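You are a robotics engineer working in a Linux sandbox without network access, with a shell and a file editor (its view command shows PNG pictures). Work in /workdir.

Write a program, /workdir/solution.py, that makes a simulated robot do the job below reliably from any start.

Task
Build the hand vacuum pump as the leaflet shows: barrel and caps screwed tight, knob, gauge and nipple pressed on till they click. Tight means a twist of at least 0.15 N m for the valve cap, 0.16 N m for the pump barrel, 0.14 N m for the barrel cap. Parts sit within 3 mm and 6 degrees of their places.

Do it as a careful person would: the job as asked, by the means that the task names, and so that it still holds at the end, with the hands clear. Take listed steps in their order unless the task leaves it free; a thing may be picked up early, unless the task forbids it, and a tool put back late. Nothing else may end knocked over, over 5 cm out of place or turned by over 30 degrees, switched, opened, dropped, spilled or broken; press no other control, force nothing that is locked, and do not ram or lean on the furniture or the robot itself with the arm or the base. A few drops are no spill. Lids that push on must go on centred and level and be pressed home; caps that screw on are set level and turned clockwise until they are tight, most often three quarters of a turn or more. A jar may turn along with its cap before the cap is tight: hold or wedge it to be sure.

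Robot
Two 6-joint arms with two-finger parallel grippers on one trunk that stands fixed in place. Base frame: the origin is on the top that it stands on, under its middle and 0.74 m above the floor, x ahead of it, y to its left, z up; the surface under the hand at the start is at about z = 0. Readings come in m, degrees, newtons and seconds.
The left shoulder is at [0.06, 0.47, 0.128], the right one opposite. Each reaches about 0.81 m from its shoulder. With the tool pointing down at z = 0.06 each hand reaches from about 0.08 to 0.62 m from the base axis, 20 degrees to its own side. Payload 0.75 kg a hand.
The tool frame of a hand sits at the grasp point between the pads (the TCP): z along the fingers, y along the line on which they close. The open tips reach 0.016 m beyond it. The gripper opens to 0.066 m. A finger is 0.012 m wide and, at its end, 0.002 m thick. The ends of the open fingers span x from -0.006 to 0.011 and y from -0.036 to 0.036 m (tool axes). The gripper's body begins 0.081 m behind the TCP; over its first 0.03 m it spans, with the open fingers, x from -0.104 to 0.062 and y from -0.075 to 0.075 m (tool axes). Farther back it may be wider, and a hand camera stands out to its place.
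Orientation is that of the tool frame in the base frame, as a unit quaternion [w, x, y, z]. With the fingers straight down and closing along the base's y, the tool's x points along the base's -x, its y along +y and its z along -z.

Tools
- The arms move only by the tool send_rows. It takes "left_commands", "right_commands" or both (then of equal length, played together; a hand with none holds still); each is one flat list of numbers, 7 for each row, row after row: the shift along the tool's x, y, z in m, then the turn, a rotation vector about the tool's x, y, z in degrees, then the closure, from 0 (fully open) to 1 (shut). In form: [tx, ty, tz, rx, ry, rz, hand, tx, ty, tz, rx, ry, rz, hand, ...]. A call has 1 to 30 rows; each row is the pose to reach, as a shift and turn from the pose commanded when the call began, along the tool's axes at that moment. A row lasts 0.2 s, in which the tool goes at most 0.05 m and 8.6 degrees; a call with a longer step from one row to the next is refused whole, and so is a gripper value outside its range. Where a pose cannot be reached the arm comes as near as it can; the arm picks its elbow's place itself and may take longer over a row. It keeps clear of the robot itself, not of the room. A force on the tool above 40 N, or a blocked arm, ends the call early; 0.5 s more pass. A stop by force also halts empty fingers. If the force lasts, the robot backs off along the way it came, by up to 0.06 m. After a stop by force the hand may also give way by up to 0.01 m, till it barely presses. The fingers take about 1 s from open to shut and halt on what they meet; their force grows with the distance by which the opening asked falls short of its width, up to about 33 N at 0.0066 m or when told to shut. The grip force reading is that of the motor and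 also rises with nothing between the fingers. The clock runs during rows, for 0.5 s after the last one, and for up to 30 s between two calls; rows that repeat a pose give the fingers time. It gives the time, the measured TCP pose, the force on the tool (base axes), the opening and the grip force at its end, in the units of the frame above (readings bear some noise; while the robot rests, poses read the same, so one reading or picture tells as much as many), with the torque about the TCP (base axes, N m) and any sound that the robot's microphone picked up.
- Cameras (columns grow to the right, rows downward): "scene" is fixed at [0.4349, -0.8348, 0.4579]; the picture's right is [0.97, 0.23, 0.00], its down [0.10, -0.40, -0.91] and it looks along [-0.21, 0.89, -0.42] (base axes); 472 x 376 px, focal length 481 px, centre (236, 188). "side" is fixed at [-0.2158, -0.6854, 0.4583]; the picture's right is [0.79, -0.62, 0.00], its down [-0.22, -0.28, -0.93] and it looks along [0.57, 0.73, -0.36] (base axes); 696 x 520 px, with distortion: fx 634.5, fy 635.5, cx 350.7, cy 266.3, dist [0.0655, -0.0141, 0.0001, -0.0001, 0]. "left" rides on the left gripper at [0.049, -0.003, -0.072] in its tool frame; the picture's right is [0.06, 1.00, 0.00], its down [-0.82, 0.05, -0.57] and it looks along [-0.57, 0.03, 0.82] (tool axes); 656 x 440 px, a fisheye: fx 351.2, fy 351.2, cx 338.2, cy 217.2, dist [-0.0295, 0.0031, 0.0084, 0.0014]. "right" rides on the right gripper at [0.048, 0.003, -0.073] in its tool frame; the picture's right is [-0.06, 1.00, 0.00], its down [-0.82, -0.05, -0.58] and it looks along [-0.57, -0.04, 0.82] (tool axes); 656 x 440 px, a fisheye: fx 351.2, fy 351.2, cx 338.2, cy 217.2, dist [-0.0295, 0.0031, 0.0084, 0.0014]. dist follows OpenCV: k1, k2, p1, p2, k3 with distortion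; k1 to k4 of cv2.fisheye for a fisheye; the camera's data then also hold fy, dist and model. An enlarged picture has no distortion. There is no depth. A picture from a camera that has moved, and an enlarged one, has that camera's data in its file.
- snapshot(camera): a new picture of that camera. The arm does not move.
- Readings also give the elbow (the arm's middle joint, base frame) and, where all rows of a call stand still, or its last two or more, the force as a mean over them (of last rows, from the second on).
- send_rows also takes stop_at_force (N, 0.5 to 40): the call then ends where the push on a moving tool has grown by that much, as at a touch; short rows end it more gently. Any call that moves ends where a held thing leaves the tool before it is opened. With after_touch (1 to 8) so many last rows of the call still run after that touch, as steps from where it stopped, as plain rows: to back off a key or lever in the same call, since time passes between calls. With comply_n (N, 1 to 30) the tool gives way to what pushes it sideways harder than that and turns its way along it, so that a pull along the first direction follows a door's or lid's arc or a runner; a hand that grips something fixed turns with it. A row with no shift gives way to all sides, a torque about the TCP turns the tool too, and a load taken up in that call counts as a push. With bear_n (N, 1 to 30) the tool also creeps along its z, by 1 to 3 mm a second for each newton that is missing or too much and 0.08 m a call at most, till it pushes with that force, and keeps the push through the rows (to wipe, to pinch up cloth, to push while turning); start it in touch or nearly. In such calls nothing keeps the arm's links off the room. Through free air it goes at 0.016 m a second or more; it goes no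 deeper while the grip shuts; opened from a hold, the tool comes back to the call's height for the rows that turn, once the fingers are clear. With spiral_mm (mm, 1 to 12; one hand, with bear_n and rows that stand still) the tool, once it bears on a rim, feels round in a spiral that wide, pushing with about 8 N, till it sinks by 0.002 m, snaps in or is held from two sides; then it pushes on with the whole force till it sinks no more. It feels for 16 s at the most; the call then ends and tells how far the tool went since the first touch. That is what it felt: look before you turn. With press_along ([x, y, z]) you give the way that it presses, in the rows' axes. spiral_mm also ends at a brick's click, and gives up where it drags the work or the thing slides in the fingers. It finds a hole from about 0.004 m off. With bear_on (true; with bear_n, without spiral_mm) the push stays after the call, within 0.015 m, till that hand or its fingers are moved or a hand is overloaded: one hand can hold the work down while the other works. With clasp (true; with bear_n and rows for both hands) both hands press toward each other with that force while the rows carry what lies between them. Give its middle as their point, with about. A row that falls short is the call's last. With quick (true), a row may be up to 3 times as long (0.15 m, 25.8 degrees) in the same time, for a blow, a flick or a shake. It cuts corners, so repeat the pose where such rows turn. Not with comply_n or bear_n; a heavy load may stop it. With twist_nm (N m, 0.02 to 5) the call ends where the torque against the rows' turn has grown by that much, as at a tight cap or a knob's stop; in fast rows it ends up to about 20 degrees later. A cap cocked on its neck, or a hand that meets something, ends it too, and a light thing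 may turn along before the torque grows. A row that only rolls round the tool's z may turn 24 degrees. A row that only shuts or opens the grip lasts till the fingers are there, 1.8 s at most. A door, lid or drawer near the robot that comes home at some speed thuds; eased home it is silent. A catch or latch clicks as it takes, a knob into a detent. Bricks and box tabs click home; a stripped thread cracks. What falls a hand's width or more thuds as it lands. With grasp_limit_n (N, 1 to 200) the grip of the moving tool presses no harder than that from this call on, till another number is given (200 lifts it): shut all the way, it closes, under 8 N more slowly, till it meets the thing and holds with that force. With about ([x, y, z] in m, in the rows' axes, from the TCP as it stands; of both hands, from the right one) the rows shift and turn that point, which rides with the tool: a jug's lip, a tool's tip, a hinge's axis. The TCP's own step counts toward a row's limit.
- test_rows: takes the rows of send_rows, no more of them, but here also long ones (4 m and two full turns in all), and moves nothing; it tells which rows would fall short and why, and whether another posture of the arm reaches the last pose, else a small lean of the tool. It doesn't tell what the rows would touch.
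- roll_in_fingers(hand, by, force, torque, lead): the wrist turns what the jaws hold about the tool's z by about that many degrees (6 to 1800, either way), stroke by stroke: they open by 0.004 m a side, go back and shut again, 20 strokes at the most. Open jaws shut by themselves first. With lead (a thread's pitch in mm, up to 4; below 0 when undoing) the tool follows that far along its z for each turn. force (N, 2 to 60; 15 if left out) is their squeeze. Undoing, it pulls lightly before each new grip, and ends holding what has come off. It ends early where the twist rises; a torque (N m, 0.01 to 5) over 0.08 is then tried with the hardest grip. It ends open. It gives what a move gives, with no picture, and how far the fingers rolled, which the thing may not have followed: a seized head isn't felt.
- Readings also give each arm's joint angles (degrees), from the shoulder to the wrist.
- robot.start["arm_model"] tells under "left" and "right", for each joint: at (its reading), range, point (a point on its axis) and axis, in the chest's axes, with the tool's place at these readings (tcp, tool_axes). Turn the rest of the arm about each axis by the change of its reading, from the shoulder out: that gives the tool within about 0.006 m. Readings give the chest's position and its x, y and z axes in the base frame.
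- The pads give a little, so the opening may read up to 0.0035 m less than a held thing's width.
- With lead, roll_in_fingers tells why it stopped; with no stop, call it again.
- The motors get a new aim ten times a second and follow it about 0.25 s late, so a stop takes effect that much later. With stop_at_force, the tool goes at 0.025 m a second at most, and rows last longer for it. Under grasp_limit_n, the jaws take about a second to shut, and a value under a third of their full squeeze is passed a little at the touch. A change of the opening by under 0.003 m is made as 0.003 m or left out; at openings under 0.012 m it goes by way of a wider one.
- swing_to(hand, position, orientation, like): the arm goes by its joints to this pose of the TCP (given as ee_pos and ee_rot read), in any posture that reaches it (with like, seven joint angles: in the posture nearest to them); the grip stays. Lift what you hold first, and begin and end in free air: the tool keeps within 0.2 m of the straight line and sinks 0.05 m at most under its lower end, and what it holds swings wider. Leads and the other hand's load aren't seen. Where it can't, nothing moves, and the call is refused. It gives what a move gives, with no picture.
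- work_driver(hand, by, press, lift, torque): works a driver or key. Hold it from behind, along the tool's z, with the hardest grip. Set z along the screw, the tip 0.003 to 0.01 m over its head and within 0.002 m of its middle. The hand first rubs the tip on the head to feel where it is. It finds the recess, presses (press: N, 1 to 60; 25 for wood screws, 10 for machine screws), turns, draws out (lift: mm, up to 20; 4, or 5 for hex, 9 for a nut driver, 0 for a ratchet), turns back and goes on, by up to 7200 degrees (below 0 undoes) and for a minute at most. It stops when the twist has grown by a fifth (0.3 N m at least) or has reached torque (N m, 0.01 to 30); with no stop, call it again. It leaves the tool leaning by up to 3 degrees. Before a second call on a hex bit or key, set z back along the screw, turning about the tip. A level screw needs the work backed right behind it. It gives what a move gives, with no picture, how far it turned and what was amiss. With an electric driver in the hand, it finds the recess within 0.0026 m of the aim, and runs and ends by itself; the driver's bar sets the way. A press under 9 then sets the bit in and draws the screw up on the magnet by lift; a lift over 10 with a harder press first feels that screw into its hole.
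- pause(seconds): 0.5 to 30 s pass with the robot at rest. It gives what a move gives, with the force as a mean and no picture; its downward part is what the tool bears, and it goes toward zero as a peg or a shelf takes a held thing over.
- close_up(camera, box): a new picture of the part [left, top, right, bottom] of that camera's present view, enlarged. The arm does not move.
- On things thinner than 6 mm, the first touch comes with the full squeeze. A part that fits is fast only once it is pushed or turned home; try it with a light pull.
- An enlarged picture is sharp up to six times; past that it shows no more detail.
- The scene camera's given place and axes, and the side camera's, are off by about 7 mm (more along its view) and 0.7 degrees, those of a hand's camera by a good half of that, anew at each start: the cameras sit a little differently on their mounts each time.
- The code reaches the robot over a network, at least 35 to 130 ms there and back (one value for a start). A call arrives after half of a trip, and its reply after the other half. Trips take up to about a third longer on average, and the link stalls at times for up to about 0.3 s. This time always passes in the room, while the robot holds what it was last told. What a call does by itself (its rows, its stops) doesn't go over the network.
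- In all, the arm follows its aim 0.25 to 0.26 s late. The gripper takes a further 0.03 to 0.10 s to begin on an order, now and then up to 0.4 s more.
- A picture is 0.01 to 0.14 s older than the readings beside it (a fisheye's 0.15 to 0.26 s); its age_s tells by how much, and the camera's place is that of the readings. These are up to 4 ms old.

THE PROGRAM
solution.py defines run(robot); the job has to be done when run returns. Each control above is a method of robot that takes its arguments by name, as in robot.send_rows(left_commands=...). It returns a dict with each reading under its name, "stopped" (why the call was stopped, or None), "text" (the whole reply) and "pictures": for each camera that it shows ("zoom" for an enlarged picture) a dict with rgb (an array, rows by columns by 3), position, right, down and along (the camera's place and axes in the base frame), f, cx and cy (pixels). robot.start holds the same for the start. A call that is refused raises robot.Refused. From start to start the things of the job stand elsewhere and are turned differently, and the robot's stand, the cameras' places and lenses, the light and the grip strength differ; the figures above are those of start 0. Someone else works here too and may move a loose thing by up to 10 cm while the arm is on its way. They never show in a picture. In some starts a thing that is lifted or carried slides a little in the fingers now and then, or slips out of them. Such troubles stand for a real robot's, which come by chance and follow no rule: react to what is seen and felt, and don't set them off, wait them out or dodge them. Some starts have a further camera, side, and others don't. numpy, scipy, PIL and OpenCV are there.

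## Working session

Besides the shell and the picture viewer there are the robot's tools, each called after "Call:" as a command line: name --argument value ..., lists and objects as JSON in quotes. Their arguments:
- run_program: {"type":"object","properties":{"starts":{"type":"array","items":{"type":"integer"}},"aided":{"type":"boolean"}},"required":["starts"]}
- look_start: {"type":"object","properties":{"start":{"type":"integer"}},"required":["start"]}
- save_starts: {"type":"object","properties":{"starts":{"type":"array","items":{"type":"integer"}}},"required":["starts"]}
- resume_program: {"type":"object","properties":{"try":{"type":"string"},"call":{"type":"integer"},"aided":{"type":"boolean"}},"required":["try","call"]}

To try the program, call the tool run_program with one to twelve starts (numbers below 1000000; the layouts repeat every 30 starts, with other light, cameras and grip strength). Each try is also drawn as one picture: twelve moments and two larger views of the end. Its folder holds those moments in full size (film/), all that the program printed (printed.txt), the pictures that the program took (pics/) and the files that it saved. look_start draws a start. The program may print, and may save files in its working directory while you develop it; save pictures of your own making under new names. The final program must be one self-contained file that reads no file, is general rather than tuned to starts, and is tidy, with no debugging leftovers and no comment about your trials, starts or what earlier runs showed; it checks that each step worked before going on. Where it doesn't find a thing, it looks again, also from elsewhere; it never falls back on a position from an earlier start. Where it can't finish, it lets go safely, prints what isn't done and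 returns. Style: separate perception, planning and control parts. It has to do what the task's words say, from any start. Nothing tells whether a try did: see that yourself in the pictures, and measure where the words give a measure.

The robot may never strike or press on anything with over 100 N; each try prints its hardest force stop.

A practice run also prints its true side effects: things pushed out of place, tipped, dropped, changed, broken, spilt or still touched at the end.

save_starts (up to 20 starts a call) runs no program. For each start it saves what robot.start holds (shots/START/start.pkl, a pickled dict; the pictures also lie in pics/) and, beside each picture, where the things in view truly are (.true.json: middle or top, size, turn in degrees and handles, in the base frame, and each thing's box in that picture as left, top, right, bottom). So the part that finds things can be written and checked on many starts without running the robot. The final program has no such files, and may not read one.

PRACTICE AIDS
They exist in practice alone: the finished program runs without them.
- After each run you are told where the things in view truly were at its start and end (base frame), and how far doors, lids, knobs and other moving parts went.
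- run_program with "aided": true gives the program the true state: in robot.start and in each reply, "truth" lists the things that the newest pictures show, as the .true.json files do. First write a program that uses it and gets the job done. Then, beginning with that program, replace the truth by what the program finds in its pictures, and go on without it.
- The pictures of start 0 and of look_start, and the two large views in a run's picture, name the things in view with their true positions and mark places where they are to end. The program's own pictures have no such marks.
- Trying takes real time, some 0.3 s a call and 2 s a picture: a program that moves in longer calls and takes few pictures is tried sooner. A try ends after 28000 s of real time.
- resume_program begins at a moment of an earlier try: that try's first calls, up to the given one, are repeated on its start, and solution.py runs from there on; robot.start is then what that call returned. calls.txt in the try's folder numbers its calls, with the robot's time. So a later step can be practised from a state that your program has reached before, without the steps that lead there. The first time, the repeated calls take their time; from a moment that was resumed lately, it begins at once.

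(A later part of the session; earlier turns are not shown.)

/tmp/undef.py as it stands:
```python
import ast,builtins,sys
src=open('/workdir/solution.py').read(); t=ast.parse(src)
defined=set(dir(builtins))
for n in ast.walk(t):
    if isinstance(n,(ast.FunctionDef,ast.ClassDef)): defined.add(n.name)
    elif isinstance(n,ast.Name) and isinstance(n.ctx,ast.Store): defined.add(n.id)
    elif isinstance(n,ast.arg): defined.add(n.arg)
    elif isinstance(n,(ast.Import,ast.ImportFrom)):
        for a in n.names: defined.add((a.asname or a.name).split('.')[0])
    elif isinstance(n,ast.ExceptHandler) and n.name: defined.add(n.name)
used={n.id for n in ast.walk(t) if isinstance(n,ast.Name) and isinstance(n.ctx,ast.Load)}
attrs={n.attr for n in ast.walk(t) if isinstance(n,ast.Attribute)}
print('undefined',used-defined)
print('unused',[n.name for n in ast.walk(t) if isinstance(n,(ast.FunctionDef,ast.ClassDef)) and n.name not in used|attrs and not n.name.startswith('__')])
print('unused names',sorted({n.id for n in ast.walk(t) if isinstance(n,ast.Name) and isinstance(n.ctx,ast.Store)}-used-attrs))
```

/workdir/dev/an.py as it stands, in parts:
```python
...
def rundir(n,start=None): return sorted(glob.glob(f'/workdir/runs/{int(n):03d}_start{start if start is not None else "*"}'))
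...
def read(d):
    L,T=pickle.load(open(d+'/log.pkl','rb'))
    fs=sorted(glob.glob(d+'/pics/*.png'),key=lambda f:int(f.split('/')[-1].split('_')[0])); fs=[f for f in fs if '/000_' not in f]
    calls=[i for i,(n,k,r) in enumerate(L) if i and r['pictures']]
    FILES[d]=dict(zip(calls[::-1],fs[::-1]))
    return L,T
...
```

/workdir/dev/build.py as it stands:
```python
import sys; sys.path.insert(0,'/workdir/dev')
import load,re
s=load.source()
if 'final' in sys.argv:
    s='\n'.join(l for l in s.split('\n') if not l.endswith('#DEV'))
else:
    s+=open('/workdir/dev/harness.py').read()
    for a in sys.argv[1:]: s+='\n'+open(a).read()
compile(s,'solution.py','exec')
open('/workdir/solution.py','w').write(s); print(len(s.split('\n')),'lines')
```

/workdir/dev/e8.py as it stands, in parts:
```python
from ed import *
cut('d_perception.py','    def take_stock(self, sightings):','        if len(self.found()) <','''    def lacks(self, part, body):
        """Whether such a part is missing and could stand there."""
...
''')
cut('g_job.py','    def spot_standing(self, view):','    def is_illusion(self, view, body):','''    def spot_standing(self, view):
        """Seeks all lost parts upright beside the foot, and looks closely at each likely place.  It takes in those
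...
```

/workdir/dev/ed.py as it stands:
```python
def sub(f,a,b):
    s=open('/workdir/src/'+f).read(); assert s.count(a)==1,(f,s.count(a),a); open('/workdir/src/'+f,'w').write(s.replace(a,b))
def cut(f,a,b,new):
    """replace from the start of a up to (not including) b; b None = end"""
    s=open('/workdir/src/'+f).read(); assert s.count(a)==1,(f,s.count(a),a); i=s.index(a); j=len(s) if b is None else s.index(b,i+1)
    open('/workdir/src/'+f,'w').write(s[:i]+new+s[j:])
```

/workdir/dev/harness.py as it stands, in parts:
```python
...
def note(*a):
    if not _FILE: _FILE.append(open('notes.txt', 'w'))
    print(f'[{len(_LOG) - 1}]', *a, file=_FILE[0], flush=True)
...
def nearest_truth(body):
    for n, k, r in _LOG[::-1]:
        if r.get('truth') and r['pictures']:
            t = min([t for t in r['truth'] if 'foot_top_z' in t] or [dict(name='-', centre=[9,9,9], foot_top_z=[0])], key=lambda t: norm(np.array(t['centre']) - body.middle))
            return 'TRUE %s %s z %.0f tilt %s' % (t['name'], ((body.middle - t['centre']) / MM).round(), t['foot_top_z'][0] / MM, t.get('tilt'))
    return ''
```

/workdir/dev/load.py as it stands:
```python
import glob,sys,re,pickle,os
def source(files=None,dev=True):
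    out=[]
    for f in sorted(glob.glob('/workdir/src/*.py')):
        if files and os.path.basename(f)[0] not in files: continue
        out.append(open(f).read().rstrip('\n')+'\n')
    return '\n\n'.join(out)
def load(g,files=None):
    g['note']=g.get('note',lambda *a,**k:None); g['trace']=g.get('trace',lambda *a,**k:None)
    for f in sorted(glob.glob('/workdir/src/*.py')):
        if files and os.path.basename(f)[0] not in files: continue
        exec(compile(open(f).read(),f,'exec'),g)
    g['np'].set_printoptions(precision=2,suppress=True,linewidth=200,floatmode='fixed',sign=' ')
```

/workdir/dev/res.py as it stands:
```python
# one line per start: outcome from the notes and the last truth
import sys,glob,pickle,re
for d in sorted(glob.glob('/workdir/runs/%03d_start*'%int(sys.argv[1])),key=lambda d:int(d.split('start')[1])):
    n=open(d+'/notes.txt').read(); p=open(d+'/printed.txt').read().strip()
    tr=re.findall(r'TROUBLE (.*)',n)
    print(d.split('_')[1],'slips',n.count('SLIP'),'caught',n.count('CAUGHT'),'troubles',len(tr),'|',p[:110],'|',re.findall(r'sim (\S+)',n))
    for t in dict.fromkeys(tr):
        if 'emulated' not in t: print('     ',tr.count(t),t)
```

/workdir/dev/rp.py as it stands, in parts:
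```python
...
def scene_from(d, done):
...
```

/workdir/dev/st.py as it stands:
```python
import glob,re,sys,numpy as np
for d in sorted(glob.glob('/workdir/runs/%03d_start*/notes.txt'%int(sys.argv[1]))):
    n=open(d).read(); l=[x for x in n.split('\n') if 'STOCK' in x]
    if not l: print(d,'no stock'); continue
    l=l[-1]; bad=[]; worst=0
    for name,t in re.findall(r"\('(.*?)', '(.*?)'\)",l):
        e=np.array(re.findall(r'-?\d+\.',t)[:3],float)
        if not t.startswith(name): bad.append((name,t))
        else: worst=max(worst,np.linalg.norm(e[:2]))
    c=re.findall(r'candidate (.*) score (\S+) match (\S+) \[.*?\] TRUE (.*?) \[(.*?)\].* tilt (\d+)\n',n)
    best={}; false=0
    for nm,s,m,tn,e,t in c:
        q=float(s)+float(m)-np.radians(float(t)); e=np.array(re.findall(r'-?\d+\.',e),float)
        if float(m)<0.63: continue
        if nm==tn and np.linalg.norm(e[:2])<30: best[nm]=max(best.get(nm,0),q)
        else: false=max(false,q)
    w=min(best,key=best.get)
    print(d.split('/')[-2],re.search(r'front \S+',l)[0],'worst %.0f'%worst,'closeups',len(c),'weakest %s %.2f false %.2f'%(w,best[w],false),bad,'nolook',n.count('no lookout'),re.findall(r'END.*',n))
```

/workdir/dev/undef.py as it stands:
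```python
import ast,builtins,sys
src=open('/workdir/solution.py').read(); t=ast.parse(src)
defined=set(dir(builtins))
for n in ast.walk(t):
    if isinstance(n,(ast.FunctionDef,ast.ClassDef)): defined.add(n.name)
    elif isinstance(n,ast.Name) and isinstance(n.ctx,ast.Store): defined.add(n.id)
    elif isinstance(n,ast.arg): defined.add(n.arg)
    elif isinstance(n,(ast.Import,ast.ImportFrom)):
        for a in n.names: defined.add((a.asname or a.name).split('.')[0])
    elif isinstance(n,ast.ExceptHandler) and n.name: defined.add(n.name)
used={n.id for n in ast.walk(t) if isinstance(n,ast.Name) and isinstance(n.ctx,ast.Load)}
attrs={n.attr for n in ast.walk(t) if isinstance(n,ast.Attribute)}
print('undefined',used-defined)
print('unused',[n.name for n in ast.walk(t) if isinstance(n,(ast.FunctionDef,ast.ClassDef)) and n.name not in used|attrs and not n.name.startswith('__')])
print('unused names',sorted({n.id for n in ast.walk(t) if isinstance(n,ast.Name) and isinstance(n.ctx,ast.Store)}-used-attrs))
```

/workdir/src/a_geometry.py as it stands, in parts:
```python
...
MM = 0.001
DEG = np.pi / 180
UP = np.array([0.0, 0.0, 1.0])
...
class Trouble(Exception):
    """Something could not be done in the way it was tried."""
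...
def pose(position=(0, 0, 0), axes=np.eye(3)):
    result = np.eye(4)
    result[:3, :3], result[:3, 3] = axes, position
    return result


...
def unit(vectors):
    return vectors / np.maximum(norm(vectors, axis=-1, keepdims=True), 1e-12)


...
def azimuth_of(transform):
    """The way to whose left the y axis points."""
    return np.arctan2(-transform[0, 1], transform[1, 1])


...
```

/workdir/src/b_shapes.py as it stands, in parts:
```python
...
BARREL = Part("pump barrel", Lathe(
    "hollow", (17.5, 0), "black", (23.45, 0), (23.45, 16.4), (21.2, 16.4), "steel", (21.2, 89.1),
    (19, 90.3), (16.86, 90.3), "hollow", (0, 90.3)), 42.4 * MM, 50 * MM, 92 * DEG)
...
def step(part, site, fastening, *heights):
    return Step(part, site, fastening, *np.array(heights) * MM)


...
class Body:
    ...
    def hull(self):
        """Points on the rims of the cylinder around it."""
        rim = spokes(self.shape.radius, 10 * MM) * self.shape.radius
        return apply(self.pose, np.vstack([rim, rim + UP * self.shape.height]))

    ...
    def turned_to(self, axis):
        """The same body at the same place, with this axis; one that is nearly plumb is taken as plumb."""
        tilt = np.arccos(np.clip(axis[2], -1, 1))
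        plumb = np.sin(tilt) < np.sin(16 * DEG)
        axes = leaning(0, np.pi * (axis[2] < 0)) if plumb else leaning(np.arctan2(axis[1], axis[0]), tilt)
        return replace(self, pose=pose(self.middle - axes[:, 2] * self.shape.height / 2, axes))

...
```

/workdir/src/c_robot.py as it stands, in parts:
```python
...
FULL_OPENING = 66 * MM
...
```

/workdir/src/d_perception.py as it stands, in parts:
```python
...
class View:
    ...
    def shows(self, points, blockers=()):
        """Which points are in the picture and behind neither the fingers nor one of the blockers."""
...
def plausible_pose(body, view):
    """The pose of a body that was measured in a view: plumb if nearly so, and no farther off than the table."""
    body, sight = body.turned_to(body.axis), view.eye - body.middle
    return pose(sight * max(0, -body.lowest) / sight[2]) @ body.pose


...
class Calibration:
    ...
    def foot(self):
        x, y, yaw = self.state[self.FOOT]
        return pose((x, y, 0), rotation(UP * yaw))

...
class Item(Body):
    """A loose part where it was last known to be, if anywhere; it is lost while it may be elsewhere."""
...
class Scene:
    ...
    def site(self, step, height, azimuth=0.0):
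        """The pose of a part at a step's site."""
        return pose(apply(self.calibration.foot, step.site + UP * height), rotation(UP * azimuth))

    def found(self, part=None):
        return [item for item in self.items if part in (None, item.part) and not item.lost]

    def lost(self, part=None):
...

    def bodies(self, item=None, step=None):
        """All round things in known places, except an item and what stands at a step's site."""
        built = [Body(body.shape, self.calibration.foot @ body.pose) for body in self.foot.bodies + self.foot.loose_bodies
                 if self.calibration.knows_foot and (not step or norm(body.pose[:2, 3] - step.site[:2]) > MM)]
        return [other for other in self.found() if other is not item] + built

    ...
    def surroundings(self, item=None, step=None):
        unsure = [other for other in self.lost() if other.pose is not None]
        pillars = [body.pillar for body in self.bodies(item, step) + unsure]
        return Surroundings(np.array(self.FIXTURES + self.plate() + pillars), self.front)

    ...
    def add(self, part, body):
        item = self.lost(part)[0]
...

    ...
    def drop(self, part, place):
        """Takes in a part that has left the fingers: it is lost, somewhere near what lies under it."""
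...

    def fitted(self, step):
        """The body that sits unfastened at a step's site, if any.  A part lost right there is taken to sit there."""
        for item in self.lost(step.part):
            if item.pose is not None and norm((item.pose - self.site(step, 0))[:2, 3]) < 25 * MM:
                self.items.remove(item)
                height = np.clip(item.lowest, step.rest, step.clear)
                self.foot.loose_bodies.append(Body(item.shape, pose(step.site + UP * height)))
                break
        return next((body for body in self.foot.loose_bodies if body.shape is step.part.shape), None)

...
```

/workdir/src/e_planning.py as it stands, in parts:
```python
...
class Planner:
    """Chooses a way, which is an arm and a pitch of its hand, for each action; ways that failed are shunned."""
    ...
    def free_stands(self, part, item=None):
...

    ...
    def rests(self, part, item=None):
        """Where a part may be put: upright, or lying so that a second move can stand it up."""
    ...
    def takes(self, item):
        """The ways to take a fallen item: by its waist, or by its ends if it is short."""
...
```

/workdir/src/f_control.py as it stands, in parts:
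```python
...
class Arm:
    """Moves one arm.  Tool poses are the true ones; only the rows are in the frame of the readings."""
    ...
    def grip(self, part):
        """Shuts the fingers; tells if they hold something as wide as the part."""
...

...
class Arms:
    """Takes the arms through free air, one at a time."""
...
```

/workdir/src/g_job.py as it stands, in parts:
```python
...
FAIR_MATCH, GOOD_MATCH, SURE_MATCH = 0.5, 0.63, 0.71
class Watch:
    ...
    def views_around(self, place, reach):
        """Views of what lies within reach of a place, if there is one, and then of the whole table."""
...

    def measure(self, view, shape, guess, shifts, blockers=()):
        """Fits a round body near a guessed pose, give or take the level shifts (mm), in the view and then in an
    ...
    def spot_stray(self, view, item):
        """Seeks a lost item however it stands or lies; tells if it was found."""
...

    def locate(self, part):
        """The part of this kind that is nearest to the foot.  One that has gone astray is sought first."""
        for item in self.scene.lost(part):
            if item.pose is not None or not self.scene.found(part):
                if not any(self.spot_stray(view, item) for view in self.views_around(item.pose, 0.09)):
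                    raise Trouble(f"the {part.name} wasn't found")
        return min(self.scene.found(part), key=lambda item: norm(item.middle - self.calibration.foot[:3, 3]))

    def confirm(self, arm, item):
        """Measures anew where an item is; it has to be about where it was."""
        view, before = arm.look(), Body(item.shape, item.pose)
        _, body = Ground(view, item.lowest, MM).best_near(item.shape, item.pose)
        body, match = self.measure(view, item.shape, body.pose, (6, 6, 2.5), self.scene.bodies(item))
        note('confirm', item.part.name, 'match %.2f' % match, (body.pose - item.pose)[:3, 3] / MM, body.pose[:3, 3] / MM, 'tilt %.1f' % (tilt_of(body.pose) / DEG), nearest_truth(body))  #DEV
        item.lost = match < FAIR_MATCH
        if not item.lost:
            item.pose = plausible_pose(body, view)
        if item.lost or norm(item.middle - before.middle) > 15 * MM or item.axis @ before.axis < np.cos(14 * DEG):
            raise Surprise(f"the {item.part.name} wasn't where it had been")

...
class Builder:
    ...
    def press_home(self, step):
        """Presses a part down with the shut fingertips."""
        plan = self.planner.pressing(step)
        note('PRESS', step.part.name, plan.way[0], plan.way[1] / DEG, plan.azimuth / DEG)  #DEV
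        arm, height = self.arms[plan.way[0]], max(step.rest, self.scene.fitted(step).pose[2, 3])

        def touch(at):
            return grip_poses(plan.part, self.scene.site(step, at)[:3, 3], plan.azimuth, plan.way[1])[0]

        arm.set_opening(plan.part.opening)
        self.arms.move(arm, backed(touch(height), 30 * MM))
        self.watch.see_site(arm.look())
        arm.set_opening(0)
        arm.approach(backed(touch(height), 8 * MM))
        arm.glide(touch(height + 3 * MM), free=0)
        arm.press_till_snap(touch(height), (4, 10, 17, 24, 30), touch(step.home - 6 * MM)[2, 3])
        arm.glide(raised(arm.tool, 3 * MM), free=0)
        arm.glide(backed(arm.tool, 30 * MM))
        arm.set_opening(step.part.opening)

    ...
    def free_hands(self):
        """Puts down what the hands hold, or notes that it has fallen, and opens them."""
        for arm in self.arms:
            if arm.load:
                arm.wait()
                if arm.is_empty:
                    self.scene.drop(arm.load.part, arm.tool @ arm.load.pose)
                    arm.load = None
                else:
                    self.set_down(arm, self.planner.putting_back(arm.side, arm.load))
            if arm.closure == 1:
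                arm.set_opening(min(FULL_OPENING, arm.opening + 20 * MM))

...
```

```bash
cd /workdir; python3 dev/res.py 37 | cut -c1-150; python3 dev/st.py 37 | cut -c1-110; grep -n "PLAN pump barrel" runs/037_start146/notes.txt | head -1; awk '/PLAN pump barrel/{p=1} p' runs/037_start146/notes.txt | grep -v "glide\|stray\|^\[[0-9]*\] move\|foot" | cut -c1-170 | head -40; grep -B6 -A4 "passed its limit" runs/037_start113/notes.txt | cut -c1-170
```

```text
start113 slips 0 caught 0 troubles 1 |  | ['1079.9']
      1 the inlet valve wasn't where it had been
start144 slips 0 caught 0 troubles 0 |  | ['1168.4']
start146 slips 0 caught 0 troubles 12 | Stopped, since no arm can stand the pump barrel up.  Not done: pump barrel, piston, barrel cap, pump knob, hos
      1 the pump barrel slipped out of the fingers
      11 no arm can stand the pump barrel up
start149 slips 0 caught 1 troubles 1 |  | ['1128.2']
      1 the inlet valve wasn't where it had been
start154 slips 0 caught 1 troubles 0 |  | ['1022.7']
start155 slips 0 caught 1 troubles 0 |  | ['1007.5']
start156 slips 0 caught 1 troubles 0 |  | ['1054.2']
start157 slips 0 caught 0 troubles 2 |  | ['1154.0']
      1 the outlet valve wasn't where it had been
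      1 the pump's foot was out of sight
start158 slips 0 caught 0 troubles 0 |  | ['1052.7']
start159 slips 0 caught 0 troubles 0 |  | ['1071.1']
start160 slips 0 caught 0 troubles 0 |  | ['1104.4']
start161 slips 0 caught 0 troubles 0 |  | ['1084.8']
037_start113 front 0.420 worst 7 closeups 33 weakest vacuum gauge 1.39 false 0.00 [] nolook 0 ['END real 2248 
037_start144 front 0.426 worst 5 closeups 28 weakest pump barrel 1.45 false 0.00 [] nolook 0 ['END real 2369 s
037_start146 front 0.428 worst 5 closeups 35 weakest hose nipple 1.51 false 0.00 [] nolook 0 ['END real 1675 s
037_start149 front 0.432 worst 9 closeups 23 weakest air filter 1.51 false 0.99 [] nolook 0 ['END real 2244 s,
037_start154 front 0.424 worst 6 closeups 27 weakest air filter 1.50 false 0.00 [] nolook 0 ['END real 2104 s,
037_start155 front 0.477 worst 4 closeups 27 weakest air filter 1.46 false 0.00 [] nolook 0 ['END real 2120 s,
037_start156 front 0.422 worst 5 closeups 19 weakest vacuum gauge 1.47 false 0.00 [] nolook 0 ['END real 2135 
037_start157 front 0.482 worst 8 closeups 26 weakest air filter 1.50 false 0.00 [] nolook 0 ['END real 2311 s,
037_start158 front 0.425 worst 7 closeups 24 weakest piston spring 1.46 false 0.00 [] nolook 0 ['END real 2210
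037_start159 front 0.428 worst 6 closeups 24 weakest vacuum gauge 1.33 false 0.93 [] nolook 0 ['END real 2223 
037_start160 front 0.479 worst 4 closeups 22 weakest piston 1.50 false 0.00 [] nolook 0 ['END real 2238 s, cpu
037_start161 front 0.474 worst 5 closeups 26 weakest piston spring 1.54 false 0.00 [] nolook 0 ['END real 2238
327:[436] PLAN pump barrel right cost 0.1 pitch 0 take 15  give 90
[436] PLAN pump barrel right cost 0.1 pitch 0 take 15  give 90
[441] confirm pump barrel match 0.88 [-0.86 -0.89 -0.37] [ 395.88 -379.61    3.63] tilt 0.5 TRUE pump barrel [-0.00 -2.00 -0.00] z 4 tilt 0
[445] confirm pump barrel match 0.86 [ 0.28  0.33  0.24] [ 395.84 -379.49    3.87] tilt 0.5 TRUE pump barrel [-1.00 -2.00  0.00] z 4 tilt 0
[451] gripped pump barrel 40.0
[453] send_rows >> heard: thud | stopped in row 7 (right hand): the held thing left the tool; the commanded pose is now the measured one
[453] TROUBLE the pump barrel slipped out of the fingers
[457]     other guess 0.00 against 0.00 [ 0.00  0.00  6.00]
[457] CHECK piston spring match 0.00 [ 0.00  0.00  0.00] tilt 0.0 TRUE piston spring [ 2.00 -2.00 -0.00] z 34 tilt 0
[462] CHECK piston spring match 0.96 [-0.39 -0.59 -1.36] tilt 0.3 TRUE piston spring [ 1.00 -3.00 -2.00] z 34 tilt 0
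[471] TROUBLE no arm can stand the pump barrel up
[474] CHECK piston spring match 0.75 [ 0.59  0.13 -0.16] tilt 0.1 TRUE piston spring [ 2.00 -2.00 -1.00] z 34 tilt 0
[481] TROUBLE no arm can stand the pump barrel up
[484]     other guess 0.00 against 0.57 [ 0.27 -0.22  5.66]
[484] CHECK piston spring match 0.57 [-0.27  0.22  0.34] tilt 0.0 TRUE piston spring [ 1.00 -2.00 -0.00] z 34 tilt 0
[488] CHECK piston spring match 0.97 [-0.68 -1.08 -0.44] tilt 0.4 TRUE piston spring [ 1.00 -4.00 -1.00] z 34 tilt 0
[493] TROUBLE no arm can stand the pump barrel up
[496]     other guess 0.00 against 0.63 [-0.46  0.16  4.95]
[496] CHECK piston spring match 0.63 [ 0.47 -0.16  1.05] tilt 0.0 TRUE piston spring [ 2.00 -3.00  1.00] z 34 tilt 0
[500] CHECK piston spring match 0.94 [-0.58 -0.25 -1.64] tilt 0.2 TRUE piston spring [ 1.00 -3.00 -2.00] z 34 tilt 0
[505] TROUBLE no arm can stand the pump barrel up
[507]     other guess 0.00 against 0.00 [ 0.00  0.00  6.00]
[507] CHECK piston spring match 0.00 [ 0.00  0.00  0.00] tilt 0.0 TRUE piston spring [ 1.00 -3.00 -0.00] z 34 tilt 0
[511] CHECK piston spring match 0.97 [-1.54 -1.75  1.15] tilt 0.2 TRUE piston spring [-0.00 -5.00  1.00] z 34 tilt 0
[518] TROUBLE no arm can stand the pump barrel up
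[520]     other guess 0.00 against 0.00 [ 0.00  0.00  6.00]
[520] CHECK piston spring match 0.00 [ 0.00  0.00  0.00] tilt 0.0 TRUE piston spring [ 1.00 -3.00 -0.00] z 34 tilt 0
[524] CHECK piston spring match 0.96 [-0.60 -0.55 -1.12] tilt 0.3 TRUE piston spring [ 0.00 -3.00 -2.00] z 34 tilt 0
[533] TROUBLE no arm can stand the pump barrel up
[536] CHECK piston spring match 0.73 [ 0.27 -0.07  0.79] tilt 0.0 TRUE piston spring [ 1.00 -3.00  0.00] z 34 tilt 0
[545] TROUBLE no arm can stand the pump barrel up
[547]     other guess 0.00 against 0.00 [ 0.00  0.00  6.00]
[547] CHECK piston spring match 0.00 [ 0.00  0.00  0.00] tilt 0.0 TRUE piston spring [ 1.00 -3.00 -0.00] z 34 tilt 0
[551] CHECK piston spring match 0.97 [-1.35 -1.79  0.92] tilt 0.3 TRUE piston spring [-0.00 -5.00  0.00] z 34 tilt 0
[560] TROUBLE no arm can stand the pump barrel up
[563] CHECK piston spring match 0.68 [ 0.35 -0.14  0.56] tilt 0.0 TRUE piston spring [ 1.00 -3.00  0.00] z 34 tilt 0
[572] TROUBLE no arm can stand the pump barrel up
[574]     other guess 0.00 against 0.00 [ 0.00  0.00  6.00]
[574] CHECK piston spring match 0.00 [ 0.00  0.00  0.00] tilt 0.0 TRUE piston spring [ 1.00 -3.00 -0.00] z 34 tilt 0
[578] CHECK piston spring match 0.97 [-1.28 -1.49  0.67] tilt 0.3 TRUE piston spring [-0.00 -4.00  0.00] z 34 tilt 0
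[583] TROUBLE no arm can stand the pump barrel up
[389]    press 4 z 61.3 [-0.68  0.76] F [ 3.90 -9.30  7.80] w 0.0 False
[390]    press 4 z 59.7 [-0.18  0.86] F [ 0.10 -1.70 10.40] w 0.0 False
[391]    press 4 z 59.5 [-0.18  0.86] F [-1.10  0.70 12.60] w 0.0 False
[392]    press 10 z 59.3 [-0.48  0.87] F [-3.60  5.50 16.40] w 0.0 False
[393]    press 17 z 59.3 [-0.38  0.87] F [ 3.10 -6.80 25.30] w 0.0 False
[394]    press 24 z 59.3 [-0.38  0.87] F [-5.90 12.00 26.00] w 0.0 False
[395] send_rows >> stopped in row 2 (left hand): the force on the tool passed its limit at 40 N (the readings are from after the stop); the commanded pose is now the meas
[395]    press 30 z 59.6 [-2.18  0.08] F [ 1.70 -3.00  1.30] w 0.0 False
[396]    glide left [ 0.20 -0.41  0.80] [-0.00  0.00 -0.00] z 63.4 F [ 2.30 -3.80 -2.60] 
[397]    glide left [-0.12  0.36 -3.32] [ 0.40  0.12  0.04] z 90.0 F [-0.30  0.10 -4.60] 
[400] foot left support 0.62 n 485 miss [-0.28  0.02  0.02] [-0.26  0.07  0.03] surprise 2 1
```

```bash
cd /workdir/dev; cat rp.py; awk '/PLAN pump barrel/{p=1} p' ../runs/037_start146/notes.txt | grep "stray" | cut -c1-150 | head -12; python3 - <<'EOF'
import cv2
im=cv2.imread('/workdir/runs/037_start146/film.png'); print(im.shape)
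EOF
ls ../runs/037_start146/film | head -20
```

```text
# replays righting from the true end state of a run
from an import *
import time
PARTS={s.part.name:s.part for s in STEPS}
def scene_from(d, done):
    L,T=read(d); start=L[0][2]
    chains={s:Chain(start,s) for s in SIDES}; cal=Calibration(chains); sc=Scene(cal); sc.items=[]
    first,last={}, {}
    for n,k,r in L:
        ts=[t for t in r.get('truth',[]) or [] if t['name'] in PARTS or t['name']=='pump foot']
        for t in ts:
            if n=='start' or len(first)<40: first.setdefault((t['name'],round(t['centre'][1],1)),t)
        for name in {t['name'] for t in ts}: last[name]=[t for t in ts if t['name']==name]
    f=last['pump foot'][0]; cal.state[24:]=[*f['centre'][:2],f['yaw']*DEG]; cal.covariance[24:,24:]*=1e-6
    for st in STEPS[:done]: sc.foot.bodies.append(Body(st.part.shape,pose(st.site+UP*st.home)))
    for name,ts in last.items():
        for t in ts:
            if name in PARTS and t['tilt']<5 and norm(np.array(t['centre'][:2])-f['centre'][:2])>0.1:
                sc.items.append(Item(PARTS[name].shape,pose(np.array(t['centre'])-UP*PARTS[name].shape.height/2),PARTS[name]))
    sc.stands=[np.array([*t['centre'][:2],0.004]) for t in first.values() if t['name'] in PARTS and t['centre'][2]<0.05 and norm(np.array(t['centre'][:2])-f['centre'][:2])>0.1]
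    return sc
if __name__=='__main__':
  for start,done,part,mid,axis in [(104,3,VALVE_CAP,(294,261,20),(-.42,.91,0)),(111,3,VALVE_CAP,(414,192,20),(.41,.9,0)),(107,10,NIPPLE,(383,-105,29),(.96,.28,0))]:
    sc=scene_from(rundir(31,start)[0],done)
    it=Item(part.shape,pose(np.array(mid)*MM-UP*part.shape.height/2),part).turned_to(unit(np.array(axis,float))); sc.items.append(it)
    pl=Planner(sc,None); t=time.time()
    try:
        p=pl.righting(it); print(start,p.way[0],p.way[1]/DEG,'cost',p.cost,p.part is part,p.release[:3,3]/MM,tilt_of(p.release)/DEG, time.time()-t)
        print('  held',held_pose(p.grip,it)[:3,2:].T, 'tool pitch', pitch_of(p.release@inv(held_pose(p.grip,it)))/DEG)
    except Trouble as e: print(start,e, sorted(t.cost for t in pl.takes(it))[:3], len(pl.free_stands(part,it)))
[467] stray pump barrel match 0.89 328 [ 335.93 -277.69   23.75] [-0.77  0.64 -0.03] TRUE pump barrel [ 1.00  1.00 -3.00] z -3 tilt 92
[467] stray pump barrel match 0.54 328 [ 336.72 -279.56   25.19] [ 0.76 -0.64  0.03] TRUE pump barrel [ 2.00 -1.00 -2.00] z -3 tilt 92
[479] stray pump barrel match 0.84 326 [ 335.72 -277.92   23.83] [-0.77  0.64 -0.03] TRUE pump barrel [ 1.00  1.00 -3.00] z -3 tilt 92
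[479] stray pump barrel match 0.51 326 [ 335.62 -280.27   25.54] [ 0.78 -0.63  0.03] TRUE pump barrel [ 1.00 -1.00 -1.00] z -3 tilt 92
[481] stray pump barrel match 0.84 326 [ 335.63 -277.93   23.81] [-0.77  0.64 -0.03] TRUE pump barrel [ 1.00  1.00 -3.00] z -3 tilt 92
[481] stray pump barrel match 0.52 328 [ 335.98 -280.06   25.16] [ 0.76 -0.64  0.03] TRUE pump barrel [ 1.00 -1.00 -2.00] z -3 tilt 92
[493] stray pump barrel match 0.85 326 [ 335.57 -277.79   23.65] [-0.77  0.64 -0.03] TRUE pump barrel [ 1.00  1.00 -3.00] z -3 tilt 92
[493] stray pump barrel match 0.55 328 [ 336.08 -280.04   25.42] [ 0.73 -0.68  0.04] TRUE pump barrel [ 1.00 -1.00 -2.00] z -3 tilt 92
[505] stray pump barrel match 0.83 325 [ 335.39 -278.13   23.49] [-0.77  0.64 -0.03] TRUE pump barrel [ 0.00  1.00 -4.00] z -3 tilt 92
[505] stray pump barrel match 0.55 326 [ 336.12 -280.06   25.11] [ 0.73 -0.68  0.04] TRUE pump barrel [ 1.00 -1.00 -2.00] z -3 tilt 92
[516] stray pump barrel match 0.84 326 [ 334.92 -278.17   23.05] [-0.77  0.64 -0.03] TRUE pump barrel [-0.00  1.00 -4.00] z -3 tilt 92
[516] stray pump barrel match 0.56 326 [ 335.61 -280.31   24.66] [ 0.73 -0.68  0.04] TRUE pump barrel [ 1.00 -1.00 -2.00] z -3 tilt 92
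(1000, 1280, 3)
00_0s.png
01_45s.png
02_71s.png
03_106s.png
04_154s.png
05_196s.png
06_273s.png
07_340s.png
08_480s.png
09_665s.png
10_741s.png
11_835s.png
```

```bash
cd /workdir/dev; export OMP_NUM_THREADS=1; cat > rp2.py <<'EOF'
from rp import *
sc=scene_from(rundir(37,146)[0],6); sc.front=0.428
print([(i.part.name,(i.middle/MM).round().tolist()) for i in sc.items]); print(np.array(sc.stands)/MM)
part=BARREL
it=Item(part.shape,pose(np.array([335.9,-277.7,27])*MM-UP*part.shape.height/2),part).turned_to(unit(np.array([-.77,.64,-.03]))); sc.items.append(it)
pl=Planner(sc,None)
print('free',np.array(pl.free_stands(part,it))/MM)
for t in sorted(pl.takes(it),key=lambda t:t.cost)[:10]: print(t.way[0],t.way[1]/DEG,t.cost,azimuth_of(t.grip)/DEG,t.grip[:3,3]/MM)
for r in pl.rests(part,it): print(r[0]/MM,r[1]/DEG,np.min(r[2]))
EOF
python3 rp2.py
```

```text
[('barrel cap', [308.0, -378.0, 14.0]), ('pump knob', [246.0, -258.0, 21.0]), ('hose nipple', [396.0, 238.0, 21.0]), ('piston', [396.0, -282.0, 41.0]), ('vacuum gauge', [220.0, -378.0, 19.0])]
[[ 220.00  142.00    4.00]
 [ 308.00  142.00    4.00]
 [ 396.00  142.00    4.00]
 [ 220.00 -282.00    4.00]
 [ 396.00 -282.00    4.00]
 [ 123.00  195.00    4.00]
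 [ 396.00 -378.00    4.00]
 [ 308.00 -378.00    4.00]
 [ 308.00 -282.00    4.00]
 [ 220.00 -378.00    4.00]
 [ 396.00  238.00    4.00]
 [ 335.00 -279.00    4.00]]
free [[ 220.00  142.00    4.00]
 [ 308.00  142.00    4.00]
 [ 396.00  142.00    4.00]
 [ 123.00  195.00    4.00]
 [ 396.00 -378.00    4.00]
 [ 308.00 -282.00    4.00]
 [ 335.00 -279.00    4.00]]
right -2.5 0.00038077177473338575 -39.73230287195577 [ 325.76 -269.27   33.88]
right 6.0 0.002193245422464302 -39.73230287195577 [ 324.84 -268.51   34.24]
right -11.0 0.007371741558838348 140.26769712804426 [ 324.31 -268.07   34.64]
right -2.5 0.012275044064380682 140.26769712804426 [ 325.22 -268.82   33.88]
right 14.500000000000002 0.0128091625020311 -39.73230287195577 [ 323.95 -267.77   34.84]
right -19.5 0.023166154774779187 140.26769712804426 [ 323.43 -267.34   35.01]
right 23.0 0.03222852301343377 -39.73230287195577 [ 323.08 -267.05   35.06]
right -28.0 0.04776401142255591 140.26769712804426 [ 322.60 -266.65   35.01]
right -36.5 0.17606285742577932 140.26769712804426 [ 321.83 -266.00   34.62]
right 31.5 0.2106126398833694 -39.73230287195576 [ 322.27 -266.37   34.89]
[ 220.00  142.00    4.00] 0.0 0
[ 220.00  142.00    4.00] 92.0 2.0
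[ 308.00  142.00    4.00] 0.0 0
[ 308.00  142.00    4.00] 92.0 2.0
[ 396.00  142.00    4.00] 0.0 0
[ 396.00  142.00    4.00] 92.0 2.0
[ 123.00  195.00    4.00] 0.0 0
[ 123.00  195.00    4.00] 92.0 2.0
[ 396.00 -378.00    4.00] 0.0 0
[ 396.00 -378.00    4.00] 92.0 2.2677615562578404
[ 308.00 -282.00    4.00] 0.0 0
[ 308.00 -282.00    4.00] 92.0 2.155390297598238
[ 335.00 -279.00    4.00] 0.0 0
[ 335.00 -279.00    4.00] 92.0 2.200121917031729
```

View /workdir/runs/037_start146/film/11_835s.png

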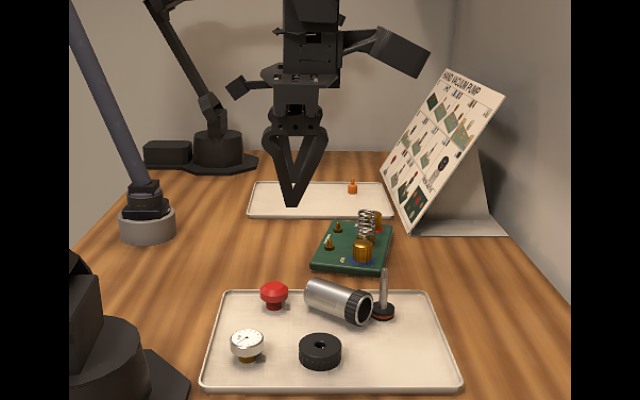

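```bash
cd /workdir/dev; cat > e9.py <<'EOF'
from ed import *
cut('g_job.py','    def locate(self, part):','    def confirm(self, arm, item):','''    def spot_unmoved(self, view, item):
        """Takes in a lost item again if the view shows it standing where it was."""
        if item.upright and view.shows(item.hull()).mean() > 0.6:
            body, match = self.measure(view, item.shape, item.pose, (6, 6, 2.5), self.scene.bodies())
            note('unmoved?', item.part.name, 'match %.2f' % match, (body.middle - item.middle) / MM, nearest_truth(body))  #DEV
            if match > GOOD_MATCH and body.upright:
                item.pose, item.lost = plausible_pose(body, view), False

    def seek(self, item):
        """Looks for a lost item, first around where it was; tells if it was found."""
        for view in self.views_around(item.pose, 0.09):
            for other in self.scene.unsure():
                if other.part is not item.part:
                    self.spot_unmoved(view, other)
            if self.spot_stray(view, item):
                return True
        return False

    def locate(self, part):
        """The part of this kind that is nearest to the foot.  One that has gone astray is sought first, and so is
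        any other that may be in the way there."""
        for item in self.scene.lost(part):
            if (item.pose is not None or not self.scene.found(part)) and not self.seek(item):
                raise Trouble(f"the {part.name} wasn't found")
        item = min(self.scene.found(part), key=lambda item: norm(item.middle - self.calibration.foot[:3, 3]))
        for other in self.scene.unsure():
            if other.lost and norm(other.middle - item.middle) < 0.12 and not self.seek(other):
                other.pose = None
        return item

''')
sub('d_perception.py','''    def bodies(self, item=None, step=None):
''','''    def unsure(self):
        """The lost items whose last place is known."""
        return [item for item in self.lost() if item.pose is not None]

    def bodies(self, item=None, step=None):
''')
sub('d_perception.py','''        unsure = [other for other in self.lost() if other.pose is not None]
        pillars = [body.pillar for body in self.bodies(item, step) + unsure]
''','''        pillars = [body.pillar for body in self.bodies(item, step) + self.unsure()]
''')
sub('d_perception.py','''    def fitted(self, step):
''','''    def doubt_near(self, body):
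        """A body has fallen, and may have knocked the parts near it away."""
        for item in self.found():
            item.lost = norm((item.middle - body.middle)[:2]) < 0.15

    def fitted(self, step):
''')
sub('d_perception.py','''        for item in self.lost(step.part):
            if item.pose is not None and norm((item.pose - self.site(step, 0))[:2, 3]) < 25 * MM:
''','''        for item in self.unsure():
            if item.part is step.part and norm((item.pose - self.site(step, 0))[:2, 3]) < 25 * MM:
''')
sub('g_job.py','''                    self.scene.drop(arm.load.part, arm.tool @ arm.load.pose)
                    arm.load = None
''','''                    self.scene.doubt_near(self.scene.drop(arm.load.part, arm.tool @ arm.load.pose))
                    arm.load = None
''')
sub('g_job.py','(4, 10, 17, 24, 30)','(4, 10, 17, 23, 28)')
EOF
PYTHONPATH=. python3 e9.py; cd ..; grep -h -B3 "left the tool" runs/03[4-7]*/notes.txt | grep "gripped\|left the tool" | cut -c1-120; python3 - <<'EOF'
import pickle,glob,numpy as np
for d in sorted(glob.glob('/workdir/runs/03[2-7]*/log.pkl')):
    n=open(d.replace('log.pkl','notes.txt')).read()
    if 'left the tool' not in n and 'slid too' not in n: continue
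    L,T=pickle.load(open(d,'rb'))
    for i,(nm,k,r) in enumerate(L):
        if 'left the tool' in str(r.get('stopped')):
            side='left' if 'left_commands' in k else 'right'
            prev=[x for x in L[:i] if 'time_s' in x[2]][-1][2]
            print(d.split('/')[-2],i,len(k[side+'_commands'])//7,'rows; moved',(np.array(r[side+'_ee_pos'])-prev[side+'_ee_pos']).round(3),'t %.1f'%(r['time_s']-prev['time_s']),'z',r[side+'_ee_pos'][2])
EOF
```

```text
[240] gripped valve cap 30.2
[242] send_rows >> stopped in row 6 (left hand): the held thing left the tool; the commanded pose is now the measured on
[550] gripped pump barrel 41.3
[552] send_rows >> stopped in row 5 (right hand): the held thing left the tool; the commanded pose is now the measured o
[170] gripped valve cap 30.7
[172] send_rows >> stopped in row 6 (left hand): the held thing left the tool; the commanded pose is now the measured on
[353] gripped valve cap 31.0
[355] send_rows >> stopped in row 7 (left hand): the held thing left the tool; the commanded pose is now the measured on
[451] gripped pump barrel 40.0
[453] send_rows >> heard: thud | stopped in row 7 (right hand): the held thing left the tool; the commanded pose is now 
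032_start113 504 8 rows; moved [ 0.001 -0.     0.028] t 2.4 z 0.0497
032_start115 156 14 rows; moved [-0.043 -0.11   0.012] t 2.0 z 0.0775
032_start125 323 6 rows; moved [ 0.    -0.     0.021] t 2.4 z 0.0646
032_start125 417 1 rows; moved [-0.003 -0.003  0.001] t 1.6 z 0.0479
035_start145 242 14 rows; moved [ 0.054 -0.104  0.021] t 2.3 z 0.0814
035_start145 552 17 rows; moved [-0.049  0.059  0.067] t 2.2 z 0.1593
035_start152 172 15 rows; moved [-0.017 -0.122  0.02 ] t 2.4 z 0.0769
035_start152 355 15 rows; moved [ 0.063 -0.132  0.021] t 2.5 z 0.0805
037_start146 453 15 rows; moved [-0.002  0.102  0.114] t 2.6 z 0.2088
```

```bash
cd /workdir/dev; cat > slip.py <<'EOF'
# emulates slips out of the fingers during carries, while the hand moves
SLIP_RATE, SLIP_SEED = 0.36, 1
_call, _RNG, _DONE, _KEEP = Arm.call, [], set(), []
def _call2(self, control, **k):
    if not _RNG: _RNG.append(np.random.default_rng(int(abs(sum(self.robot.start['left_ee_pos'])) * 1e4) + SLIP_SEED))
    rng, key = _RNG[0], self.side + '_commands'
    if control == 'send_rows' and self.load and id(self.load) not in _DONE:
        rows = np.array(k[key]).reshape(-1, 7)
        if len(rows) > 7 and norm(rows[-1, :3]) > 0.06:
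            _DONE.add(id(self.load)); _KEEP.append(self.load)
            tag = (self.load.part.name, len(self.scene_ref.foot.bodies))
            if tag not in _DONE and rng.random() < SLIP_RATE * (1.6 if self.load.part is BARREL else 1):
                _DONE.add(tag)
                n = min(len(rows), rng.integers(5, 9)) if rng.random() < 0.8 else rng.integers(4, len(rows) + 1)
                rows = rows[:n]; rows[-2:, 6] = np.clip(1 - (self.opening + 8 * MM) / FULL_OPENING, 0, 1)
                _call(self, control, **{key: rows.ravel().tolist()})
                reply = dict(_call(self, control, **{key: [0, 0, 0, 0, 0, 0, 1.0]}))
                note('SLIP', self.load.part.name, n, reply[self.side + '_ee_pos'])
                reply['stopped'] = 'the held thing left the tool'
                return reply
    return _call(self, control, **k)
Arm.call = _call2
_arms_init = Arms.__init__
def _arms_init2(self, robot, scene):
    _arms_init(self, robot, scene)
    for arm in self: arm.scene_ref = scene
Arms.__init__ = _arms_init2
EOF
sed -i "s/if 'emulated' not in t/if 'slipped' not in t/" res.py; cd ..; python3 dev/build.py final; python3 dev/undef.py; python3 dev/build.py dev/slip.py
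```

```text
2104 lines
undefined set()
unused ['run']
unused names ['_']
2217 lines
```

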